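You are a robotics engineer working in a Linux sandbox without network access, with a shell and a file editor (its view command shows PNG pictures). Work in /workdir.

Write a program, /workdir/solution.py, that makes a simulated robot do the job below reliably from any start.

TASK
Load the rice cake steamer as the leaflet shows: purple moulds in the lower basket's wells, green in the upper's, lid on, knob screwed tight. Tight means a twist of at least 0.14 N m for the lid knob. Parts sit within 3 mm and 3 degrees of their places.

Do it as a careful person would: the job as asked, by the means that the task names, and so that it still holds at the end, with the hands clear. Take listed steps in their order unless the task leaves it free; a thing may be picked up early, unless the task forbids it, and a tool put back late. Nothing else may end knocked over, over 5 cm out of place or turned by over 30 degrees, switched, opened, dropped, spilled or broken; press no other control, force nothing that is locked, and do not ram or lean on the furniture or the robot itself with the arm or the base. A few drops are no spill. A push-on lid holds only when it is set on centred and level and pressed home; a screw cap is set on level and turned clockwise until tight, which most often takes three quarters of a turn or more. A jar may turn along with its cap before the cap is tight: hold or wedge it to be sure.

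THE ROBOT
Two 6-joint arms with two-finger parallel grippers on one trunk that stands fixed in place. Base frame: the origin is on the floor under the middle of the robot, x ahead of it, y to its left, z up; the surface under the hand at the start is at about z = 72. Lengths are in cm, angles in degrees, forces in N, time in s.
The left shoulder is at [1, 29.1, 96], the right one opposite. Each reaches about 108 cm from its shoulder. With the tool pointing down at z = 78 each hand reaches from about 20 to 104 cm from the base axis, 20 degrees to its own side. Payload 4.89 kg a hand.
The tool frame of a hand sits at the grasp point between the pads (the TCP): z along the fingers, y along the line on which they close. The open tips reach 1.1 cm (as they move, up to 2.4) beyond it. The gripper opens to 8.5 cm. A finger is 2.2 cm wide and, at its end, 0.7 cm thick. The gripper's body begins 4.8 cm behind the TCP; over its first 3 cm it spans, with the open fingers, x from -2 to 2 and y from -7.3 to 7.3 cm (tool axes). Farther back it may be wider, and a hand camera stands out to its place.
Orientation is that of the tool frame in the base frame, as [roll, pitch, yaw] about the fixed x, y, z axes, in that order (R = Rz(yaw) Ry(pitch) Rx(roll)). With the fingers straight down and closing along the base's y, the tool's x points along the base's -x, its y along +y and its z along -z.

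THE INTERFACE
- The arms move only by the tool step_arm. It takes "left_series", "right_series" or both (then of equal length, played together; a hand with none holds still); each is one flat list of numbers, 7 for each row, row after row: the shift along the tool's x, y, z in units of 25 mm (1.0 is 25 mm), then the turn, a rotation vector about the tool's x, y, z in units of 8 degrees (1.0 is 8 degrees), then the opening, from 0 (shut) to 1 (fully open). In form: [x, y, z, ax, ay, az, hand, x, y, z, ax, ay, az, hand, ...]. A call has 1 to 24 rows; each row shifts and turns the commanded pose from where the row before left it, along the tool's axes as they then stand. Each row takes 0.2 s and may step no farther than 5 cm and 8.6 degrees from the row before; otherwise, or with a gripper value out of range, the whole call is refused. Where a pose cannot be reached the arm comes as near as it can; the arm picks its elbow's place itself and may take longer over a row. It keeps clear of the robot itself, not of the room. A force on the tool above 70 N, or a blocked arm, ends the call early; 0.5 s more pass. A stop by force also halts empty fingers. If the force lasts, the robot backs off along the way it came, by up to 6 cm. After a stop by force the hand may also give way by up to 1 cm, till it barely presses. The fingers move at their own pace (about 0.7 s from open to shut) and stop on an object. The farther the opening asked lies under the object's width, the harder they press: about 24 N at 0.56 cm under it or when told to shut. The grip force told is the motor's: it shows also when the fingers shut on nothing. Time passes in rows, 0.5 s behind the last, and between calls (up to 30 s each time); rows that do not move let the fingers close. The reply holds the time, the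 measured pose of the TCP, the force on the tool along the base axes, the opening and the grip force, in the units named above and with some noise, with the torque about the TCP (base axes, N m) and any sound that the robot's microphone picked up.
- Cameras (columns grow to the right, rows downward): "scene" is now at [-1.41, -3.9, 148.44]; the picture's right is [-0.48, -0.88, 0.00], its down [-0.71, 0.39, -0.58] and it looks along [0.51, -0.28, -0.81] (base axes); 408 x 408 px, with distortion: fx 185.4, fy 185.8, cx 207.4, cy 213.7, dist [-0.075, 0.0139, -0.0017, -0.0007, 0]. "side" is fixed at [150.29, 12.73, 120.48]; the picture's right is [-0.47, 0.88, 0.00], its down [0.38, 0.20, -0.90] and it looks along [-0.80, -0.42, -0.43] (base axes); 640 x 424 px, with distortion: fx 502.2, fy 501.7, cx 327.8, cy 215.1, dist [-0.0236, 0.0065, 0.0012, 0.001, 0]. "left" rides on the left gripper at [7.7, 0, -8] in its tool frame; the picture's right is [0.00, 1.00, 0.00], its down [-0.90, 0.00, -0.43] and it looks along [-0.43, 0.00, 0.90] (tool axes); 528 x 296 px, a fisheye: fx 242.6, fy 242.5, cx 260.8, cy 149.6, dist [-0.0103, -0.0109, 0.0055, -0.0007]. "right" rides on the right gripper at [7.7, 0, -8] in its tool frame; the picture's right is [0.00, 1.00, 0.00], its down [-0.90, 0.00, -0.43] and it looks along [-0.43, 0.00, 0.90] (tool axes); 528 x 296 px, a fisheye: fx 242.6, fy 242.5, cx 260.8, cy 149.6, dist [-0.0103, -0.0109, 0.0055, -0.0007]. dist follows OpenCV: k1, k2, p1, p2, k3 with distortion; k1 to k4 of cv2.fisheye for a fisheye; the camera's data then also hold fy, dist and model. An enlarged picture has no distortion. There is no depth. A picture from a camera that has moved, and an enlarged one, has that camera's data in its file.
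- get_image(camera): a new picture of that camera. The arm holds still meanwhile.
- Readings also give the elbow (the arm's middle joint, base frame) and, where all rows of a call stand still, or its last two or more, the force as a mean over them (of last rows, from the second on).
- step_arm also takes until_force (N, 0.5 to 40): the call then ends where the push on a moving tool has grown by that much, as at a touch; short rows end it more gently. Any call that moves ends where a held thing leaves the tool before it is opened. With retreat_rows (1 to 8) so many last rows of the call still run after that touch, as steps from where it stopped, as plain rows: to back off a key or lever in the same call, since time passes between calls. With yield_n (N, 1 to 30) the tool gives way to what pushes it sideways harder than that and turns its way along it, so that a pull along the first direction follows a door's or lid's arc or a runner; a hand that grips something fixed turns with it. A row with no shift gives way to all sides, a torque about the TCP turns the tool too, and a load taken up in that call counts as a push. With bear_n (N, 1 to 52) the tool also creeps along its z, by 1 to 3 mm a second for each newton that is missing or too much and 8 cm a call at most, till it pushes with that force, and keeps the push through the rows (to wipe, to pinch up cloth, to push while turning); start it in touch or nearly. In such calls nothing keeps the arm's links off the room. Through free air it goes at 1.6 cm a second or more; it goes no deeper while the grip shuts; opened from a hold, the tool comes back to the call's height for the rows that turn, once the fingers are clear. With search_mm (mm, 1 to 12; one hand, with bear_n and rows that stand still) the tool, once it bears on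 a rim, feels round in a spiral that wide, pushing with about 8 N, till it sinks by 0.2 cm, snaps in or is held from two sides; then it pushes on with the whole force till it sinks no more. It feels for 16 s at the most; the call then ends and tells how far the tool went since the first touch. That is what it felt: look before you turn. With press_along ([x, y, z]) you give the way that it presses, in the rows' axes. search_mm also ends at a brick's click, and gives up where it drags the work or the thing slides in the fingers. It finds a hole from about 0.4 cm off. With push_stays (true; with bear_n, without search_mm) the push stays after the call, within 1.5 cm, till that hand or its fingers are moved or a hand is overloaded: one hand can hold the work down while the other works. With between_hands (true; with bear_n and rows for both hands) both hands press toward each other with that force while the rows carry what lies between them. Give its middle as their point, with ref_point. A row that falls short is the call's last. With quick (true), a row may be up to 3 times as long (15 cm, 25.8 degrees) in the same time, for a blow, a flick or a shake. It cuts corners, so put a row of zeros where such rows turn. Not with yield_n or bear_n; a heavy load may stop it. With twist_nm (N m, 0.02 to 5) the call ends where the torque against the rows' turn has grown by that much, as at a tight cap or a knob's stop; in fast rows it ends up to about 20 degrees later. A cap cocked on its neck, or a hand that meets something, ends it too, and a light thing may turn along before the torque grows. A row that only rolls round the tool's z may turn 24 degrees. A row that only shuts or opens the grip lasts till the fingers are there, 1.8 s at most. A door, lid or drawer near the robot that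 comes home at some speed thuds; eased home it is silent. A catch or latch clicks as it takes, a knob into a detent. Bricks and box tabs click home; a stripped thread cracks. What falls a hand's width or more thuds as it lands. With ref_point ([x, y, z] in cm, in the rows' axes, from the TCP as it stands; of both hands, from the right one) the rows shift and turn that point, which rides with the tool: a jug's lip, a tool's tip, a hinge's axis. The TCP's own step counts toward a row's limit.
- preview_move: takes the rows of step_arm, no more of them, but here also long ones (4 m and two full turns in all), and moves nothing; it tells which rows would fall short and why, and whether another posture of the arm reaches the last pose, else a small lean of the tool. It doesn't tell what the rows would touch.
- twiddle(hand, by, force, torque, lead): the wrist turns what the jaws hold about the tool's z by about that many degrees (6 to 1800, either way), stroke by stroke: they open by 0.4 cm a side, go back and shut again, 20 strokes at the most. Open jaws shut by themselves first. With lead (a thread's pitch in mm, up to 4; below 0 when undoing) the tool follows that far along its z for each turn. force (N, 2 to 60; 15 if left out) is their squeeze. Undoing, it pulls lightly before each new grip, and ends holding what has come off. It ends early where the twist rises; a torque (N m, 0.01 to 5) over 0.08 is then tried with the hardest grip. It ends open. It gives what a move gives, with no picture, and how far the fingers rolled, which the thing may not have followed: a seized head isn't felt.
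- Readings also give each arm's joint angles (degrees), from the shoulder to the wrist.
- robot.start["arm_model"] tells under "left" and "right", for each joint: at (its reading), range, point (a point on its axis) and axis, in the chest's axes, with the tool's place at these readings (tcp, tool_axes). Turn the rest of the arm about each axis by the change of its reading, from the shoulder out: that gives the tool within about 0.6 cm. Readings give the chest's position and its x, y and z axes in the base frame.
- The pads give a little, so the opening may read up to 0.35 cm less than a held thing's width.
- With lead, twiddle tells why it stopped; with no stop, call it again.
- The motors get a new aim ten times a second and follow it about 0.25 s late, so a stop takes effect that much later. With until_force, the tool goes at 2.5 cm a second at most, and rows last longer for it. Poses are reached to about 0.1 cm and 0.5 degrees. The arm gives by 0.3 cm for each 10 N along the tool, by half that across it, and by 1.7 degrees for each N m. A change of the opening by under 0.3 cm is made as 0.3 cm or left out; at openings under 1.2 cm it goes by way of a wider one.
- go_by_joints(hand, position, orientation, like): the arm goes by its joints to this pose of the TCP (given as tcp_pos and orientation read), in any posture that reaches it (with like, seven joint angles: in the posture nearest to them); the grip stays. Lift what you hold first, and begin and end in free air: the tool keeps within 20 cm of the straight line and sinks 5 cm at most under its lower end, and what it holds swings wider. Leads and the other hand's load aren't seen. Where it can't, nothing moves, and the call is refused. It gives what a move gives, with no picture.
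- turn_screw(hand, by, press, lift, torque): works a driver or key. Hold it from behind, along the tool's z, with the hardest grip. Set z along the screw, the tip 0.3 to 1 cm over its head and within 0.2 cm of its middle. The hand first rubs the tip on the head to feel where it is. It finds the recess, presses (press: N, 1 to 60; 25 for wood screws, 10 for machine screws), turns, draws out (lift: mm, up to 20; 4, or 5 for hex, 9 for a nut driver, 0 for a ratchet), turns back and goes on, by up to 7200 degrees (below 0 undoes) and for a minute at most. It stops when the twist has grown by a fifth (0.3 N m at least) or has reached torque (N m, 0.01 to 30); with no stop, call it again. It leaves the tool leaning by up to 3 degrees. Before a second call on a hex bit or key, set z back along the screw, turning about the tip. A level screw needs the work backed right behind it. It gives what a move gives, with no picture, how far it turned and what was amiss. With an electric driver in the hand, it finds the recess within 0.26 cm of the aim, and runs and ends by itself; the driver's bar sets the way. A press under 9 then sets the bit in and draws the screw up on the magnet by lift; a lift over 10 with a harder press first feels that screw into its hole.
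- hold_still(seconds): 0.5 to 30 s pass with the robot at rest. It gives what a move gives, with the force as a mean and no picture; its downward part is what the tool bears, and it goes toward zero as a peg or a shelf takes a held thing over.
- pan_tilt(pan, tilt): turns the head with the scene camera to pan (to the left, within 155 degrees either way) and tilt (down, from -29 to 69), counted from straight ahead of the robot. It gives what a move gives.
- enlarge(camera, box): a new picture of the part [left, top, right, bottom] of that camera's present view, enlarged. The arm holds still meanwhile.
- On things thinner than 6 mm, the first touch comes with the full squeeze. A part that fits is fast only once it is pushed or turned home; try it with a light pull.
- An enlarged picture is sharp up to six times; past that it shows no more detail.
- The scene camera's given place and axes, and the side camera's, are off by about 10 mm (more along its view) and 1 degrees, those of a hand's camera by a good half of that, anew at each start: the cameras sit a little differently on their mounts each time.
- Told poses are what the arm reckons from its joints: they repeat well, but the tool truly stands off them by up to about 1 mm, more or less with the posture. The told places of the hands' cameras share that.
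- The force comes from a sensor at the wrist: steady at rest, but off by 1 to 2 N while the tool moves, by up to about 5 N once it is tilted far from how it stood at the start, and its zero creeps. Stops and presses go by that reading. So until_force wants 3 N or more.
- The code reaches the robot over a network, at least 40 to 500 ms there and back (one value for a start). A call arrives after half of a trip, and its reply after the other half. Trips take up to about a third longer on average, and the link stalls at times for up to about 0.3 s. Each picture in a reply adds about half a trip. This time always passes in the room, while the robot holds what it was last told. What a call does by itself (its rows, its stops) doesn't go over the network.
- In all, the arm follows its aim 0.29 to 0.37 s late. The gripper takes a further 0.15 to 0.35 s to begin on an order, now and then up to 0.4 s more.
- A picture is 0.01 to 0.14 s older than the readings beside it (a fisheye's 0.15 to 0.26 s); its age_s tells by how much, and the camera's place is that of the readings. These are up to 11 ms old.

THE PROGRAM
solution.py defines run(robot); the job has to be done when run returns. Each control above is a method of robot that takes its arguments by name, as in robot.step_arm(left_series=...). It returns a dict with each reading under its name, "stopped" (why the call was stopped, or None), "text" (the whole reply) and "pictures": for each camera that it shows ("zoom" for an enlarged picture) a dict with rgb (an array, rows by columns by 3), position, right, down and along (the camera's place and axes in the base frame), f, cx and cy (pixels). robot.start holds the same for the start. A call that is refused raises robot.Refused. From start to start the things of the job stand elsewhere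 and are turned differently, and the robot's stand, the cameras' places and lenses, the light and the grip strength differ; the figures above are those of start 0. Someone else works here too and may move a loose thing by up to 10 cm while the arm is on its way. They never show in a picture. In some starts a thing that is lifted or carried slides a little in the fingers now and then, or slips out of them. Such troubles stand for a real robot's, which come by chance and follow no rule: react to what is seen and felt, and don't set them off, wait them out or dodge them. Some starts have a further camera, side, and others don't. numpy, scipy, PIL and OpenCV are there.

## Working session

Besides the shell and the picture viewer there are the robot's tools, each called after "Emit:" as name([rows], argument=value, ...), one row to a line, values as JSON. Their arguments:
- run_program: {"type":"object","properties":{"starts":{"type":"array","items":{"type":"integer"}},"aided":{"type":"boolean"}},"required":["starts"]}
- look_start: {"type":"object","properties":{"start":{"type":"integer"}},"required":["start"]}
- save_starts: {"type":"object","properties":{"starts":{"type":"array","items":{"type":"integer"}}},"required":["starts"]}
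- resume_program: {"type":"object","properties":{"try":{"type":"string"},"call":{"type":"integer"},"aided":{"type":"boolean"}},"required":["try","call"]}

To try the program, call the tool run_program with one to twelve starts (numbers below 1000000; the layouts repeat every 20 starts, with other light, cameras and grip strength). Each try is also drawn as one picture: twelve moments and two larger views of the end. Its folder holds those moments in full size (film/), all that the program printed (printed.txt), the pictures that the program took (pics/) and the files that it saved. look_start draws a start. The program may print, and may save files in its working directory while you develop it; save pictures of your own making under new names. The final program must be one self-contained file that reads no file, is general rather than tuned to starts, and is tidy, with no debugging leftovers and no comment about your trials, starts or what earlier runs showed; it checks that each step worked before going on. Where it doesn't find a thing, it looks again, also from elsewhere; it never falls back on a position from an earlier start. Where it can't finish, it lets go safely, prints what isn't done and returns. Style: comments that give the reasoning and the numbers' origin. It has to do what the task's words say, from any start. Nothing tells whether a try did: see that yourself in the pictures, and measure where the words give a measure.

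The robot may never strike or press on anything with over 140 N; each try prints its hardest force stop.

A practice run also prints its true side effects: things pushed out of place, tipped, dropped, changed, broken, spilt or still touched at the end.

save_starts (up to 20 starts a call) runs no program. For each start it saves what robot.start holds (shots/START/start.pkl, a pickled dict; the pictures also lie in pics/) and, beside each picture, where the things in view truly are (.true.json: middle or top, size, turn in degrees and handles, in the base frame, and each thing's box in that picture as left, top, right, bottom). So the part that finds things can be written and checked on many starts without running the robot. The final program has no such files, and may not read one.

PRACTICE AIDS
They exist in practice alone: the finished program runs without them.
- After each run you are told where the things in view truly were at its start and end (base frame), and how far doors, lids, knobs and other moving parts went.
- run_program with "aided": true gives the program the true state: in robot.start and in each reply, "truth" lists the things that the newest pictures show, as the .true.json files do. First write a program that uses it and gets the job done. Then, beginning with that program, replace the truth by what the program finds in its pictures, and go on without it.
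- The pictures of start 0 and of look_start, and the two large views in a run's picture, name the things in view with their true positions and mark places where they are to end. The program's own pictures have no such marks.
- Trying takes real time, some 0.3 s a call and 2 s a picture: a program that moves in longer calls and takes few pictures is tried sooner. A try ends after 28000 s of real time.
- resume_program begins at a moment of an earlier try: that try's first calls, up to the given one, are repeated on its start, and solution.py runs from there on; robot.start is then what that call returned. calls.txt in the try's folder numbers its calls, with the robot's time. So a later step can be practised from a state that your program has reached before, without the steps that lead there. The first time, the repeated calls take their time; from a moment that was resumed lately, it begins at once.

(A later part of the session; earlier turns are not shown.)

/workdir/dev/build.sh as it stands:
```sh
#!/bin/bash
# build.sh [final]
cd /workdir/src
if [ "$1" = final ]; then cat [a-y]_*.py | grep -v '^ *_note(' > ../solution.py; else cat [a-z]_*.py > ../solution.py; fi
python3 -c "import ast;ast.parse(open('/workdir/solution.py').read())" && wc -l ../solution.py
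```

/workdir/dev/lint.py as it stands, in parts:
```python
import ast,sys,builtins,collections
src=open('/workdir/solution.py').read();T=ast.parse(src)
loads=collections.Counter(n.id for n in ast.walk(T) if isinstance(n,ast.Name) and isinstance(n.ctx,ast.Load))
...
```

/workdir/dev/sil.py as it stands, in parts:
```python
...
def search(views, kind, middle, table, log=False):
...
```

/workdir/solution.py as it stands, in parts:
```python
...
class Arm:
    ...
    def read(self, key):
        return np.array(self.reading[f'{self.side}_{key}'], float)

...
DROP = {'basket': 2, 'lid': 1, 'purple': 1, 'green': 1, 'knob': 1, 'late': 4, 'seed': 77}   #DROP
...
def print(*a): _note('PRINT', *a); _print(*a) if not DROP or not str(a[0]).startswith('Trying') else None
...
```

Emit:
run_program(starts=[320,321,322,323,324,325], aided=true)

```text
start 320: the program ran to its end; ended at 1977 s after 879 calls; force stops 0; side effects: none; picture: runs/044_start320/film.png
truly, at the start (base frame, cm): steamer pot middle [72.0, -32.7, 74.7], turned -180.0 degrees; steamer basket middle [96.0, -35.2, 74.4], turned 146.0 degrees; purple cake mould middle [84.6, -13.7, 73.4], turned 46.0 degrees; purple cake mould middle [92.3, -18.3, 73.4], turned 155.0 degrees; purple cake mould middle [61.3, -17.7, 73.4], turned -158.0 degrees; purple cake mould middle [70.8, -12.0, 73.4], turned -73.0 degrees; purple cake mould middle [54.3, -18.4, 73.4], turned -86.0 degrees; steamer basket middle [47.6, -35.7, 74.4], turned -145.0 degrees; green cake mould middle [53.9, -12.3, 73.4], turned -174.0 degrees; green cake mould middle [74.6, -20.5, 73.4], turned 90.0 degrees; green cake mould middle [29.7, -17.2, 73.4], turned 1.0 degrees; green cake mould middle [35.8, -14.7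, 73.4], turned 57.0 degrees; green cake mould middle [45.4, -12.4, 73.4], turned -64.0 degrees; steamer lid middle [107.1, -18.5, 73.9], turned 176.0 degrees; lid knob middle [43.6, -53.0, 73.4], turned 131.0 degrees; steamer leaflet middle [73.2, -54.2, 85.3], turned 180.0 degrees
truly, at the end (base frame, cm): steamer pot middle [72.0, -34.0, 74.7], turned -176.0 degrees; steamer basket middle [72.1, -34.1, 79.1], turned -176.0 degrees; purple cake mould middle [72.3, -38.7, 78.5], turned 70.0 degrees; purple cake mould middle [76.4, -35.2, 78.5], turned -54.0 degrees; purple cake mould middle [69.0, -30.5, 78.5], turned -147.0 degrees; purple cake mould middle [74.4, -30.2, 78.5], turned -103.0 degrees; purple cake mould middle [67.7, -35.8, 78.5], turned -25.0 degrees; steamer basket middle [72.1, -34.3, 83.2], turned -176.0 degrees; green cake mould middle [72.5, -38.8, 82.6], turned 69.0 degrees; green cake mould middle [76.4, -39.2, 82.8], turned 118.0 degrees; green cake mould middle [69.1, -30.6, 82.6], turned 61.0 degrees; green cake mould middle [74.6, -30.2, 82.6], turned -23.0 degrees; green cake mould middle [76.6, -35.3, 82.6], turned 84.0 degrees; steamer lid middle [107.1, -18.5, 73.9], turned 176.0 degrees; lid knob middle [43.6, -53.0, 73.4], turned 131.0 degrees; steamer leaflet middle [73.2, -54.2, 85.3], turned 180.0 degrees
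Stopped: there is no room to grip the green mould. Not done: the green moulds, the lid, the knob.

start 321: the program ran to its end; ended at 1960 s after 1122 calls; force stops 0; side effects: none; picture: runs/044_start321/film.png
truly, at the start (base frame, cm): steamer pot middle [72.0, -32.7, 74.7], turned -180.0 degrees; steamer basket middle [95.5, -35.7, 74.4], turned 140.0 degrees; purple cake mould middle [62.0, -12.8, 73.4], turned 79.0 degrees; purple cake mould middle [78.5, -13.0, 73.4], turned -64.0 degrees; purple cake mould middle [94.4, -12.8, 73.4], turned -48.0 degrees; purple cake mould middle [68.3, -18.7, 73.4], turned -180.0 degrees; purple cake mould middle [55.5, -13.1, 73.4], turned -83.0 degrees; steamer basket middle [48.4, -32.8, 74.4], turned -149.0 degrees; green cake mould middle [29.9, -16.9, 73.4], turned 10.0 degrees; green cake mould middle [78.0, -19.3, 73.4], turned 97.0 degrees; green cake mould middle [30.3, -38.1, 73.4], turned -104.0 degrees; green cake mould middle [46.3, -11.9, 73.4], turned -9.0 degrees; green cake mould middle [30.1, -31.0, 73.4], turned -36.0 degrees; steamer lid middle [109.2, -20.0, 73.9], turned -179.0 degrees; lid knob middle [37.3, -15.2, 73.4], turned -79.0 degrees; steamer leaflet middle [72.0, -53.8, 85.3], turned -180.0 degrees
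truly, at the end (base frame, cm): steamer pot middle [72.0, -32.7, 74.7], turned -180.0 degrees; steamer basket middle [72.2, -32.7, 79.1], turned -180.0 degrees; purple cake mould middle [69.4, -29.0, 78.5], turned 170.0 degrees; purple cake mould middle [76.5, -34.0, 78.5], turned 16.0 degrees; purple cake mould middle [72.2, -37.3, 78.5], turned -23.0 degrees; purple cake mould middle [74.8, -28.9, 78.5], turned 110.0 degrees; purple cake mould middle [67.7, -34.2, 78.5], turned -34.0 degrees; steamer basket middle [72.0, -32.7, 83.2], turned -179.0 degrees; green cake mould middle [74.7, -28.9, 82.6], turned -99.0 degrees; green cake mould middle [72.1, -37.3, 82.6], turned 102.0 degrees; green cake mould middle [67.6, -34.3, 82.6], turned -75.0 degrees; green cake mould middle [76.5, -34.0, 82.6], turned 71.0 degrees; green cake mould middle [69.3, -29.0, 82.6], turned 24.0 degrees; steamer lid middle [72.0, -32.7, 86.8], turned 179.0 degrees; lid knob middle [61.8, -33.7, 73.6], turned 173.0 degrees; steamer leaflet middle [72.0, -53.8, 85.3], turned -180.0 degrees
Stopped: no knob was found. Not done: the knob.

start 322: the program ran to its end; ended at 296 s after 173 calls; force stops 0; side effects: none; picture: runs/044_start322/film.png
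truly, at the start (base frame, cm): steamer pot middle [72.0, -32.7, 74.7], turned -180.0 degrees; steamer basket middle [96.5, -35.0, 74.4], turned 146.0 degrees; purple cake mould middle [78.3, -17.6, 73.4], turned 80.0 degrees; purple cake mould middle [84.6, -17.4, 73.4], turned 78.0 degrees; purple cake mould middle [96.2, -11.1, 73.4], turned -146.0 degrees; purple cake mould middle [70.5, -18.6, 73.4], turned -167.0 degrees; purple cake mould middle [86.1, -10.4, 73.4], turned -97.0 degrees; steamer basket middle [48.5, -35.9, 74.4], turned -142.0 degrees; green cake mould middle [53.5, -15.7, 73.4], turned 17.0 degrees; green cake mould middle [63.0, -11.9, 73.4], turned -48.0 degrees; green cake mould middle [34.1, -18.0, 73.4], turned -13.0 degrees; green cake mould middle [33.0, -54.5, 73.4], turned -32.0 degrees; green cake mould middle [70.4, -11.6, 73.4], turned -17.0 degrees; steamer lid middle [109.2, -17.7, 73.9], turned 178.0 degrees; lid knob middle [30.9, -25.0, 73.4], turned 139.0 degrees; steamer leaflet middle [72.0, -53.9, 85.3], turned -180.0 degrees
truly, at the end (base frame, cm): steamer pot middle [72.0, -32.7, 74.7], turned 180.0 degrees; steamer basket middle [79.7, -15.7, 77.2], turned 59.0 degrees; purple cake mould middle [78.3, -17.5, 73.4], turned 80.0 degrees; purple cake mould middle [84.6, -17.4, 73.4], turned 78.0 degrees; purple cake mould middle [96.2, -11.1, 73.4], turned -146.0 degrees; purple cake mould middle [70.5, -18.6, 73.4], turned -167.0 degrees; purple cake mould middle [86.1, -10.4, 73.4], turned -97.0 degrees; steamer basket middle [48.5, -35.9, 74.4], turned -142.0 degrees; green cake mould middle [53.5, -15.7, 73.4], turned 17.0 degrees; green cake mould middle [63.0, -11.9, 73.4], turned -48.0 degrees; green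 cake mould middle [34.1, -18.0, 73.4], turned -13.0 degrees; green cake mould middle [33.0, -54.5, 73.4], turned -32.0 degrees; green cake mould middle [70.4, -11.6, 73.4], turned -17.0 degrees; steamer lid middle [109.2, -17.7, 73.9], turned 178.0 degrees; lid knob middle [30.9, -25.0, 73.4], turned 139.0 degrees; steamer leaflet middle [72.0, -53.9, 85.3], turned -180.0 degrees
Stopped: the pot was not found again. Not done: the lower basket, the purple moulds, the upper basket, the green moulds, the lid, the knob.

start 323: the program ran to its end; ended at 1233 s after 617 calls; force stops 0; side effects: none; picture: runs/044_start323/film.png
truly, at the start (base frame, cm): steamer pot middle [72.0, -32.7, 74.7], turned -180.0 degrees; steamer basket middle [95.2, -35.9, 74.4], turned 142.0 degrees; purple cake mould middle [87.8, -12.6, 73.4], turned -118.0 degrees; purple cake mould middle [90.0, -18.9, 73.4], turned 180.0 degrees; purple cake mould middle [59.0, -11.8, 73.4], turned -173.0 degrees; purple cake mould middle [67.1, -11.7, 73.4], turned 172.0 degrees; purple cake mould middle [72.7, -19.3, 73.4], turned 172.0 degrees; steamer basket middle [47.7, -35.5, 74.4], turned -147.0 degrees; green cake mould middle [39.3, -13.9, 73.4], turned 130.0 degrees; green cake mould middle [55.1, -18.2, 73.4], turned -47.0 degrees; green cake mould middle [30.0, -22.8, 73.4], turned -15.0 degrees; green cake mould middle [30.7, -33.1, 73.4], turned 175.0 degrees; green cake mould middle [74.7, -11.4, 73.4], turned 165.0 degrees; steamer lid middle [108.7, -17.7, 73.9], turned 178.0 degrees; lid knob middle [45.8, -14.9, 73.4], turned -131.0 degrees; steamer leaflet middle [77.7, -54.7, 85.3], turned -180.0 degrees
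truly, at the end (base frame, cm): steamer pot middle [72.0, -32.7, 74.7], turned 180.0 degrees; steamer basket middle [71.9, -32.6, 79.1], turned -179.0 degrees; purple cake mould middle [72.0, -37.2, 78.5], turned -125.0 degrees; purple cake mould middle [76.4, -33.9, 78.5], turned -105.0 degrees; purple cake mould middle [67.5, -34.1, 78.5], turned -123.0 degrees; purple cake mould middle [69.1, -28.9, 78.5], turned -128.0 degrees; purple cake mould middle [74.6, -28.7, 78.5], turned 132.0 degrees; steamer basket middle [71.9, -32.6, 83.2], turned -180.0 degrees; green cake mould middle [74.5, -28.9, 82.6], turned -165.0 degrees; green cake mould middle [76.2, -34.0, 82.6], turned 32.0 degrees; green cake mould middle [69.1, -28.8, 82.6], turned 40.0 degrees; green cake mould middle [67.6, -34.1, 82.6], turned -175.0 degrees; green cake mould middle [71.9, -37.2, 82.6], turned -162.0 degrees; steamer lid middle [71.9, -32.7, 86.8], turned 157.0 degrees; lid knob middle [71.9, -32.7, 89.1], turned 58.0 degrees; steamer leaflet middle [77.7, -54.7, 85.3], turned -180.0 degrees
The knob is tight at 0.24 N m.
The steamer is loaded and closed.

start 324: the program ran to its end; ended at 1219 s after 567 calls; force stops 0; side effects: none; picture: runs/044_start324/film.png
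truly, at the start (base frame, cm): steamer pot middle [72.0, -32.7, 74.7], turned -180.0 degrees; steamer basket middle [96.5, -35.2, 74.4], turned 140.0 degrees; purple cake mould middle [72.6, -12.1, 73.4], turned -112.0 degrees; purple cake mould middle [93.3, -16.4, 73.4], turned 138.0 degrees; purple cake mould middle [75.7, -19.2, 73.4], turned -58.0 degrees; purple cake mould middle [84.5, -12.8, 73.4], turned -98.0 degrees; purple cake mould middle [55.5, -15.8, 73.4], turned -162.0 degrees; steamer basket middle [48.5, -35.9, 74.4], turned -142.0 degrees; green cake mould middle [30.9, -14.0, 73.4], turned 138.0 degrees; green cake mould middle [62.2, -12.6, 73.4], turned 119.0 degrees; green cake mould middle [43.5, -18.0, 73.4], turned 152.0 degrees; green cake mould middle [30.7, -32.2, 73.4], turned -80.0 degrees; green cake mould middle [39.2, -10.8, 73.4], turned 150.0 degrees; steamer lid middle [107.2, -19.7, 73.9], turned -180.0 degrees; lid knob middle [28.9, -23.8, 73.4], turned -107.0 degrees; steamer leaflet middle [72.0, -53.8, 85.3], turned -180.0 degrees
truly, at the end (base frame, cm): steamer pot middle [72.0, -32.7, 74.7], turned 180.0 degrees; steamer basket middle [72.0, -32.8, 79.1], turned -180.0 degrees; purple cake mould middle [69.3, -29.0, 78.5], turned -51.0 degrees; purple cake mould middle [72.1, -37.4, 78.5], turned 21.0 degrees; purple cake mould middle [74.8, -29.0, 78.5], turned -88.0 degrees; purple cake mould middle [76.5, -34.2, 78.5], turned -19.0 degrees; purple cake mould middle [67.7, -34.2, 78.5], turned -112.0 degrees; steamer basket middle [72.0, -32.8, 83.2], turned -180.0 degrees; green cake mould middle [69.3, -29.0, 82.6], turned -163.0 degrees; green cake mould middle [72.0, -37.3, 82.6], turned -56.0 degrees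; green cake mould middle [74.7, -29.0, 82.6], turned 41.0 degrees; green cake mould middle [67.6, -34.2, 82.6], turned -30.0 degrees; green cake mould middle [76.4, -34.1, 82.6], turned 29.0 degrees; steamer lid middle [98.6, -21.7, 73.9], turned 56.0 degrees; lid knob middle [28.9, -23.8, 73.4], turned -107.0 degrees; folded blue t-shirt middle [134.7, -27.5, 74.0], turned -179.0 degrees
Stopped: the lid was not felt where it was seen. Not done: the lid, the knob.

start 325: the program ran to its end; ended at 1077 s after 583 calls; force stops 0; side effects: none; picture: runs/044_start325/film.png
truly, at the start (base frame, cm): steamer pot middle [72.0, -32.7, 74.7], turned -180.0 degrees; steamer basket middle [96.8, -35.6, 74.4], turned 142.0 degrees; purple cake mould middle [78.9, -18.3, 73.4], turned -84.0 degrees; purple cake mould middle [89.4, -13.6, 73.4], turned -162.0 degrees; purple cake mould middle [56.5, -12.5, 73.4], turned 155.0 degrees; purple cake mould middle [64.3, -17.8, 73.4], turned -121.0 degrees; purple cake mould middle [71.7, -12.0, 73.4], turned -63.0 degrees; steamer basket middle [48.5, -35.9, 74.4], turned -142.0 degrees; green cake mould middle [40.1, -17.2, 73.4], turned 98.0 degrees; green cake mould middle [40.1, -8.2, 73.4], turned -75.0 degrees; green cake mould middle [49.6, -11.3, 73.4], turned 1.0 degrees; green cake mould middle [31.1, -18.4, 73.4], turned -69.0 degrees; green cake mould middle [47.9, -17.3, 73.4], turned -160.0 degrees; steamer lid middle [107.3, -18.1, 73.9], turned 176.0 degrees; lid knob middle [31.3, -39.3, 73.4], turned -170.0 degrees; steamer leaflet middle [72.4, -54.4, 85.3], turned -180.0 degrees
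truly, at the end (base frame, cm): steamer pot middle [72.0, -32.7, 74.7], turned 180.0 degrees; steamer basket middle [71.9, -32.6, 79.1], turned 180.0 degrees; purple cake mould middle [76.3, -34.0, 78.5], turned -4.0 degrees; purple cake mould middle [71.9, -37.3, 78.5], turned -128.0 degrees; purple cake mould middle [67.5, -34.0, 78.5], turned 25.0 degrees; purple cake mould middle [69.2, -28.9, 78.5], turned -51.0 degrees; purple cake mould middle [74.7, -28.9, 78.5], turned -3.0 degrees; steamer basket middle [71.9, -32.7, 83.2], turned -180.0 degrees; green cake mould middle [69.1, -29.0, 82.6], turned 158.0 degrees; green cake mould middle [74.5, -29.0, 82.6], turned -15.0 degrees; green cake mould middle [71.9, -37.3, 82.6], turned 127.0 degrees; green cake mould middle [67.5, -34.1, 82.6], turned 162.0 degrees; green cake mould middle [76.2, -34.2, 82.6], turned -80.0 degrees; steamer lid middle [72.0, -32.6, 86.8], turned 148.0 degrees; lid knob middle [72.0, -32.6, 89.1], turned 101.0 degrees; steamer leaflet middle [72.4, -54.4, 85.3], turned -180.0 degrees
The knob is tight at 0.24 N m.
The steamer is loaded and closed.
```

```bash
cd /workdir/runs; for s in 322 324; do echo == $s; grep "DROPPED\|PRINT\|tracked\|MISPL\|on stack\|None" 044_start$s/notes.txt | cut -c1-170 | tail -22; done; echo; sed -n 2,30p 044_start322/notes.txt | cut -c1-170 | head -14
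```

```text
== 322
[128 t222] refit pot None
[130 t225] refit pot None
[132 t227] refit pot None
[134 t230] refit pot None
[134 t230] PRINT Trying again: the pot was not found again.
[137 t234] refit pot None
[139 t236] refit pot None
[141 t240] refit pot None
[143 t243] refit pot None
[145 t246] refit pot None
[145 t246] PRINT Trying again: the pot was not found again.
[148 t249] refit pot None
[150 t252] refit pot None
[152 t255] refit pot None
[154 t258] refit pot None
[156 t260] refit pot None
[156 t260] PRINT Stopped: the pot was not found again. Not done: the lower basket, the purple moulds, the upper basket, the green moulds, the lid, the knob.
[159 t264] refit pot None
[161 t267] refit pot None
[163 t271] refit pot None
[165 t274] refit pot None
[167 t276] refit pot None
== 324
[421 t892] DROPPED lid 11 14 0 [ 77.   -30.91  89.16]
[423 t895] PRINT Trying again: the lid slipped from the fingers.
[427 t902]   on stack [-0.08 -0.05 -0.68] 0.8611111111111112
[429 t911]   on stack [ 0.04  0.09 -0.66] 1.0
[437 t931] tracked lid [ 77.02 -30.92  96.06] -> [(array([ 99.18, -22.05,  76.33]), 'err [ 0.58 -0.35  2.43] tilt 16.6/163')] 2
[440 t942] PRINT Trying again: the lid was not felt where it was seen.
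[452 t963] tracked lid [ 99.18 -22.05  76.33] -> [(array([ 99.21, -22.03,  76.32]), 'err [ 0.61 -0.33  2.42] tilt 16.8/163')] 2
[456 t978] PRINT Trying again: the lid was not felt where it was seen.
[468 t999] tracked lid [ 99.21 -22.03  76.32] -> [(array([ 99.19, -22.04,  76.37]), 'err [ 0.59 -0.34  2.47] tilt 16.7/163')] 2
[471 t1009] PRINT Trying again: the lid was not felt where it was seen.
[483 t1030] tracked lid [ 99.19 -22.04  76.37] -> [(array([ 99.21, -22.03,  76.34]), 'err [ 0.61 -0.33  2.44] tilt 16.8/163')] 2
[487 t1045] PRINT Trying again: the lid was not felt where it was seen.
[499 t1067] tracked lid [ 99.21 -22.03  76.34] -> [(array([ 99.19, -22.03,  76.31]), 'err [ 0.59 -0.33  2.41] tilt 16.9/163')] 2
[502 t1077] PRINT Trying again: the lid was not felt where it was seen.
[514 t1098] tracked lid [ 99.19 -22.03  76.31] -> [(array([ 99.19, -22.02,  76.37]), 'err [ 0.59 -0.32  2.47] tilt 16.8/163')] 2
[518 t1114] PRINT Trying again: the lid was not felt where it was seen.
[530 t1135] tracked lid [ 99.19 -22.02  76.37] -> [(array([ 99.2 , -22.04,  76.34]), 'err [ 0.6  -0.34  2.44] tilt 16.7/163')] 2
[533 t1145] PRINT Trying again: the lid was not felt where it was seen.
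[545 t1166] tracked lid [ 99.2  -22.04  76.34] -> [(array([ 99.2 , -22.02,  76.33]), 'err [ 0.6  -0.32  2.43] tilt 17.0/163')] 2
[549 t1182] PRINT Trying again: the lid was not felt where it was seen.
[561 t1204] tracked lid [ 99.2  -22.02  76.33] -> [(array([ 99.19, -22.03,  76.35]), 'err [ 0.59 -0.33  2.45] tilt 16.7/163')] 2
[564 t1213] PRINT Stopped: the lid was not felt where it was seen. Not done: the lid, the knob.

[23 t68] refit pot err [-0.   -0.06 -0.06] tilt 0.0/0 yaw 0.4
[25 t72] refit pot err [-0.   -0.04 -0.06] tilt 0.0/0 yaw 0.5
[27 t77] refit pot err [-0.08 -0.03 -0.06] tilt 0.0/0 yaw 0.5
[29 t79] refit basket err [-0.05  0.02 -0.06] tilt 0.0/0 yaw 0.3
[34 t89] picked basket [ 96.45 -34.98  71.94] err [-0.05  0.02 -0.06] tilt 0.0/0 yaw 0.3 [ 0.06 -8.3   4.33] 0.1 0.4
[34 t89] MISPLACED [-3.99  5.69  0.  ]
[37 t94] DROPPED basket 6 10 0 [ 76.77 -29.27  80.6 ]
[39 t96] PRINT Trying again: the basket slipped from the fingers.
[51 t114]   refine basket [ 77.72 -34.38  71.94] 0 -> [ 79.28 -32.27  77.38] 0.1 1.74
[51 t114] tracked basket [ 76.74 -29.24  88.01] -> [(array([ 79.29, -32.27,  79.78]), 'err [-0.01  0.03 -0.02] tilt 0.1/0 yaw 0.7')] 14
[58 t128] picked basket [ 79.28 -32.27  77.38] err [-0.01  0.03 -0.02] tilt 0.1/0 yaw 0.7 [-0.05 -8.3   4.31] 0.2 0.4
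[58 t128] MISPLACED [-6.72  4.    0.  ]
[60 t132] refit pot None
[62 t135] refit pot None
```

```bash
cd /workdir/runs; for s in 320 321; do echo == $s; grep "DROPPED\|PRINT\|tracked\|MISPL\|on stack" 044_start$s/notes.txt | cut -c1-150 | awk '!s[substr($0,index($0,"]"),45)]++' | tail -16; done
```

```text
== 320
[570 t1292] tracked green [ 88.68 -37.51  73.48] -> [(array([ 88.62, -37.5 ,  73.45]), 'err [-0.08 -0.    0.05] tilt 0.0/0')] 5
[659 t1505] tracked green [ 77.01 -38.46  84.05] -> [(array([ 76.4 , -39.51,  83.34]), 'err [ 0.   -0.31  0.54] tilt 162.4/77')] 3
[659 t1505] PRINT Trying again: there is no room to grip the green mould.
[673 t1535] tracked green [ 76.4  -39.51  83.34] -> [] 2
[695 t1583] tracked green [ 76.99 -38.62  84.05] -> [(array([ 76.07, -39.67,  82.76]), 'err [-0.33 -0.47 -0.04] tilt 15.9/77')] 3
[709 t1613] tracked green [ 76.07 -39.67  82.76] -> [(array([ 75.87, -39.43,  83.84]), 'err [-0.53 -0.23  1.04] tilt 109.2/77')] 3
[723 t1646] tracked green [ 75.87 -39.43  83.84] -> [(array([ 76.18, -39.6 ,  82.59]), 'err [-0.22 -0.4  -0.21] tilt 21.0/77')] 3
[737 t1677] tracked green [ 76.18 -39.6   82.59] -> [(array([ 76.16, -39.67,  82.85]), 'err [-0.24 -0.47  0.05] tilt 27.8/77')] 3
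[752 t1708] tracked green [ 76.16 -39.67  82.85] -> [] 2
[786 t1774] tracked green [ 77.1  -39.53  84.05] -> [(array([ 76.37, -39.23,  83.02]), 'err [-0.03 -0.03  0.22] tilt 71.4/77')] 3
[798 t1801] tracked green [ 76.37 -39.23  83.02] -> [] 2
[834 t1877] tracked green [ 77.07 -39.58  84.05] -> [(array([ 76.24, -39.6 ,  83.74]), 'err [-0.16 -0.4   0.94] tilt 161.1/77')] 3
[848 t1906] tracked green [ 76.24 -39.6   83.74] -> [(array([ 76.06, -39.68,  82.79]), 'err [-0.34 -0.48 -0.01] tilt 17.5/77')] 3
[862 t1937] tracked green [ 76.06 -39.68  82.79] -> [(array([ 75.9 , -39.41,  83.78]), 'err [-0.5  -0.21  0.98] tilt 110.9/77')] 3
[876 t1969] tracked green [ 75.9  -39.41  83.78] -> [(array([ 76.18, -39.6 ,  82.61]), 'err [-0.22 -0.4  -0.19] tilt 20.7/77')] 3
[876 t1969] PRINT Stopped: there is no room to grip the green mould. Not done: the green moulds, the lid, the knob.
== 321
[831 t1478] tracked knob [ 61.32 -33.52  74.71] -> [] 0
[853 t1515] tracked knob [ 78.87 -34.7   90.81] -> [] 0
[863 t1533] tracked knob [ 61.24 -33.5   74.71] -> [] 0
[886 t1570] tracked knob [ 78.99 -31.75  90.81] -> [] 0
[894 t1586] tracked knob [ 61.3  -33.31  74.71] -> [] 0
[924 t1634] tracked knob [ 78.88 -34.65  90.81] -> [] 0
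[951 t1679] tracked knob [ 78.93 -31.79  90.81] -> [] 0
[959 t1694] tracked knob [ 61.3  -33.64  74.71] -> [] 0
[989 t1743] tracked knob [ 78.89 -34.67  90.81] -> [] 0
[1016 t1786] tracked knob [ 78.95 -31.74  90.81] -> [] 0
[1032 t1812] tracked knob [ 61.25 -33.52  74.71] -> [] 0
[1054 t1849] tracked knob [ 78.85 -34.64  90.81] -> [] 0
[1081 t1892] tracked knob [ 78.95 -31.73  90.81] -> [] 0
[1097 t1918] tracked knob [ 61.28 -33.63  74.71] -> [] 0
[1119 t1956] tracked knob [ 78.85 -34.73  90.81] -> [] 0
[1119 t1956] PRINT Stopped: no knob was found. Not done: the knob.
```

```bash
cd /workdir/dev; cat > slips.py <<'E'
from off import *
import re,os
seen=set();tot=0
for d in sorted(glob.glob('/workdir/runs/0*_start*')):
    src=open(d+'/solution.py').read() if os.path.exists(d+'/solution.py') else ''
    if re.search(r"^DROP = \{'",src,re.M) or 'PUSH = 1' in src or not os.path.exists(d+'/printed.txt'): continue
    P=open(d+'/printed.txt').read()
    if 'The steamer is loaded' not in P and 'Stopped' not in P: continue
    tot+=1
    if 'slipped' not in P: continue
    kinds=re.findall(r'the (\w+)(?: mould)? slipped',P);info=''
    if os.path.exists(d+'/notes.txt'):
        N=open(d+'/notes.txt').read().split('\n')
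        for i,l in enumerate(N):
            if 'PRINT' in l and 'slipped' in l:
                pk=[x for x in N[:i] if 'picked' in x][-1];tr=[x for x in N[i:] if 'tracked' in x]
                info+=' from '+re.search(r'picked \w+ (\[.*?\])',pk)[1]+(' at '+re.search(r'tracked \w+ (\[.*?\])',tr[0])[1]+' '+(re.search(r'array\((\[.*?\])',tr[0]) or ['',''])[1]+(re.search(r'/(\d+)',tr[0]) or ['',''])[0] if tr else '')
    print(d.split('/')[-1],kinds,'OK' if 'loaded' in P else 'FAIL',re.sub(r'\.\d+','',info).replace('  ',' '))
print(tot)
E
python3 slips.py
```

```text
019_start3 ['knob'] FAIL  from [ 38 -18 71]
020_start2 ['lid'] FAIL  from [ 99 -18 72] at [ 71 -32 87] [ 72, -32, 87]/0
020_start3 ['knob'] FAIL  from [ 45 -14 71] at [ 82 -21  82] [ 76, -28, 88]/64
021_start12 ['knob'] OK  from [ 29 -28 72. ] at [ 55 -31 81] [ 53 , -31, 73]/0
021_start3 ['basket'] FAIL  from [108 -17 71] at [ 47 -35  78] [ 47, -35, 75]/0
023_start111 ['knob'] OK  from [ 36 -12 72] at [ 57 -24 84] [ 52, -21, 73]/0Traceback (most recent call last):
  File "/workdir/dev/slips.py", line 16, in <module>
    pk=[x for x in N[:i] if 'picked' in x][-1];tr=[x for x in N[i:] if 'tracked' in x]
       ~~~~~~~~~~~~~~~~~~~~~~~~~~~~~~~~~~~^^^^
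IndexError: list index out of range
```

```bash
cd /workdir/dev; sed -i "s/pk=\[x for x in N\[:i\] if 'picked' in x\]\[-1\]/pk=(['picked x [0]']+[x for x in N[:i] if 'picked' in x])[-1]/" slips.py; python3 slips.py | tail -n +7
```

```text
035_start218 ['basket', 'lid'] OK  from [0] at [ 96 -30  78] [ 96, -30, 74]/0 from [ 28 -17 72] at [ 99 -17 78] [ 99, -17, 73]/0
038_start207 ['lid'] OK  from [105 -18 72 ] at [ 80 -16 90] [ 79, -16 , 74]/0
038_start214 ['lid'] OK  from [ 29 -21 72] at [107 -19 78 ] [106, -18, 74]/0
039_start249 ['lid'] OK  from [ 99 -16  72] at [ 81 -11  88] [ 83, -14, 74. ]/0
041_start263 ['lid'] OK  from [100 -18 72] at [ 89 -17 80 ] [ 96, -17, 73]/0
042_start301 ['basket'] OK 
042_start309 ['lid'] OK 
043_start223 ['lid'] OK  from [ 59 -11 72] at [108 -17 78] [108, -17, 74]/0
123
```

```bash
cd /workdir/dev; sed -i "s/^DROP = .*#DROP/DROP = {}   #DROP/" ../src/z_debug.py; bash build.sh final; python3 lint.py | grep -v "methods \[\]"; awk 'length>100' ../solution.py; grep -n "_note\|truth\|open(\|pickle" ../solution.py; cp ../solution.py final_v2.py; md5sum final_v2.py; diff final_v1.py final_v2.py | grep '^>'
```

```text
2060 ../solution.py
unused top ['run']
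unread attrs set()
undefined set()
0787853a4caa1a6bccfd9aef636edff7  final_v2.py
>     rim, lip, batter, foot = (1.94, 2.73), (1.74, 2.73), (1.66, 2.26), (1.35, 0.12)
>         self.sightings = []         # its poses as seen while it was the top of the stack
>     def mean_pose(self):
>         """The mean of the latest sightings: the arm's error changes with its posture."""
>         poses = self.sightings[-4:] or [self.pose]
>         return upright(np.mean([pose.p for pose in poses], axis=0),
>                        bearing(sum(pose.R[:, 0] for pose in poses)))
> 
>     @property
> def between(start, goal, step, spin_axis=UP, long_way=False):
>                             np.hypot(spin, np.linalg.norm(swing)) / 8, 1)))
> def agree(one, other, within):
>     """Are two poses this close, and turned apart by less than two thirds of what is allowed?"""
>     return span(one.p - other.p) < within and abs(wrap(one.yaw - other.yaw)) < 2.0
> 
> 
>     def sight_top(self, pose):
>         """Enter a close look at the top part. If it differs from the others, all has moved."""
>         before = self.top().mean_pose
>         if not agree(pose, before, 0.25):       # the arm's error of 1 mm each way, and the fit's
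>             for part in self.room.stack:
>                 part.sightings = [pose * before.inverse() * seen for seen in part.sightings]
>         self.top().sightings.append(pose)
>         self.shift_stack(pose)
> 
>                 self.sight_top(pose)
>         top, pot = self.top().mean_pose, self.room.stack[0].mean_pose
>     def centred(self, pose, most=0.2):
>         Seats and wells have 2 mm of play, which keeps the storeys' small errors from adding up.
>         offset = (self.room.stack[0].mean_pose.p - self.top().mean_pose.p) * (1, 1, 0)
>         return pose.raised(most / max(span(offset), most), offset)
>             views = [self.locate_stack()]
>             while len(self.top().sightings) < 3:    # the pot's axis is the mark for all the rest
>                 views.append(self.locate_stack(views))
>         self.check_cover(Part(kind, self.centred(seat)))
> 
>     def check_cover(self, cover):
>         """Look at a basket or the lid that has been set down; if in doubt, from a second side."""
>         views = []
>         for _ in range(2):
>             views.append(self.look_at(cover.pose(HEIGHT[cover.kind] * UP), 20, earlier=views))
>             pose = self.refit(views[-1], cover)
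>             if pose and agree(pose, cover.pose, 0.4):       # the seat's play, and two looks' error
>                 self.room.stack.append(self.lost.pop())
>                 cover.pose = pose
>                 return self.sight_top(pose)
>         raise Trouble(f'the {cover} is not in its place')
>             self.sight_top(pose)
>             seat = self.centred(Pose(basket.pose(well), seat.R), 0.1)
>         head = self.top().mean_pose((HEIGHT['lid'] + 2.5) * UP)
>         grip = self.centred(Pose(head, self.wound_back()))
```

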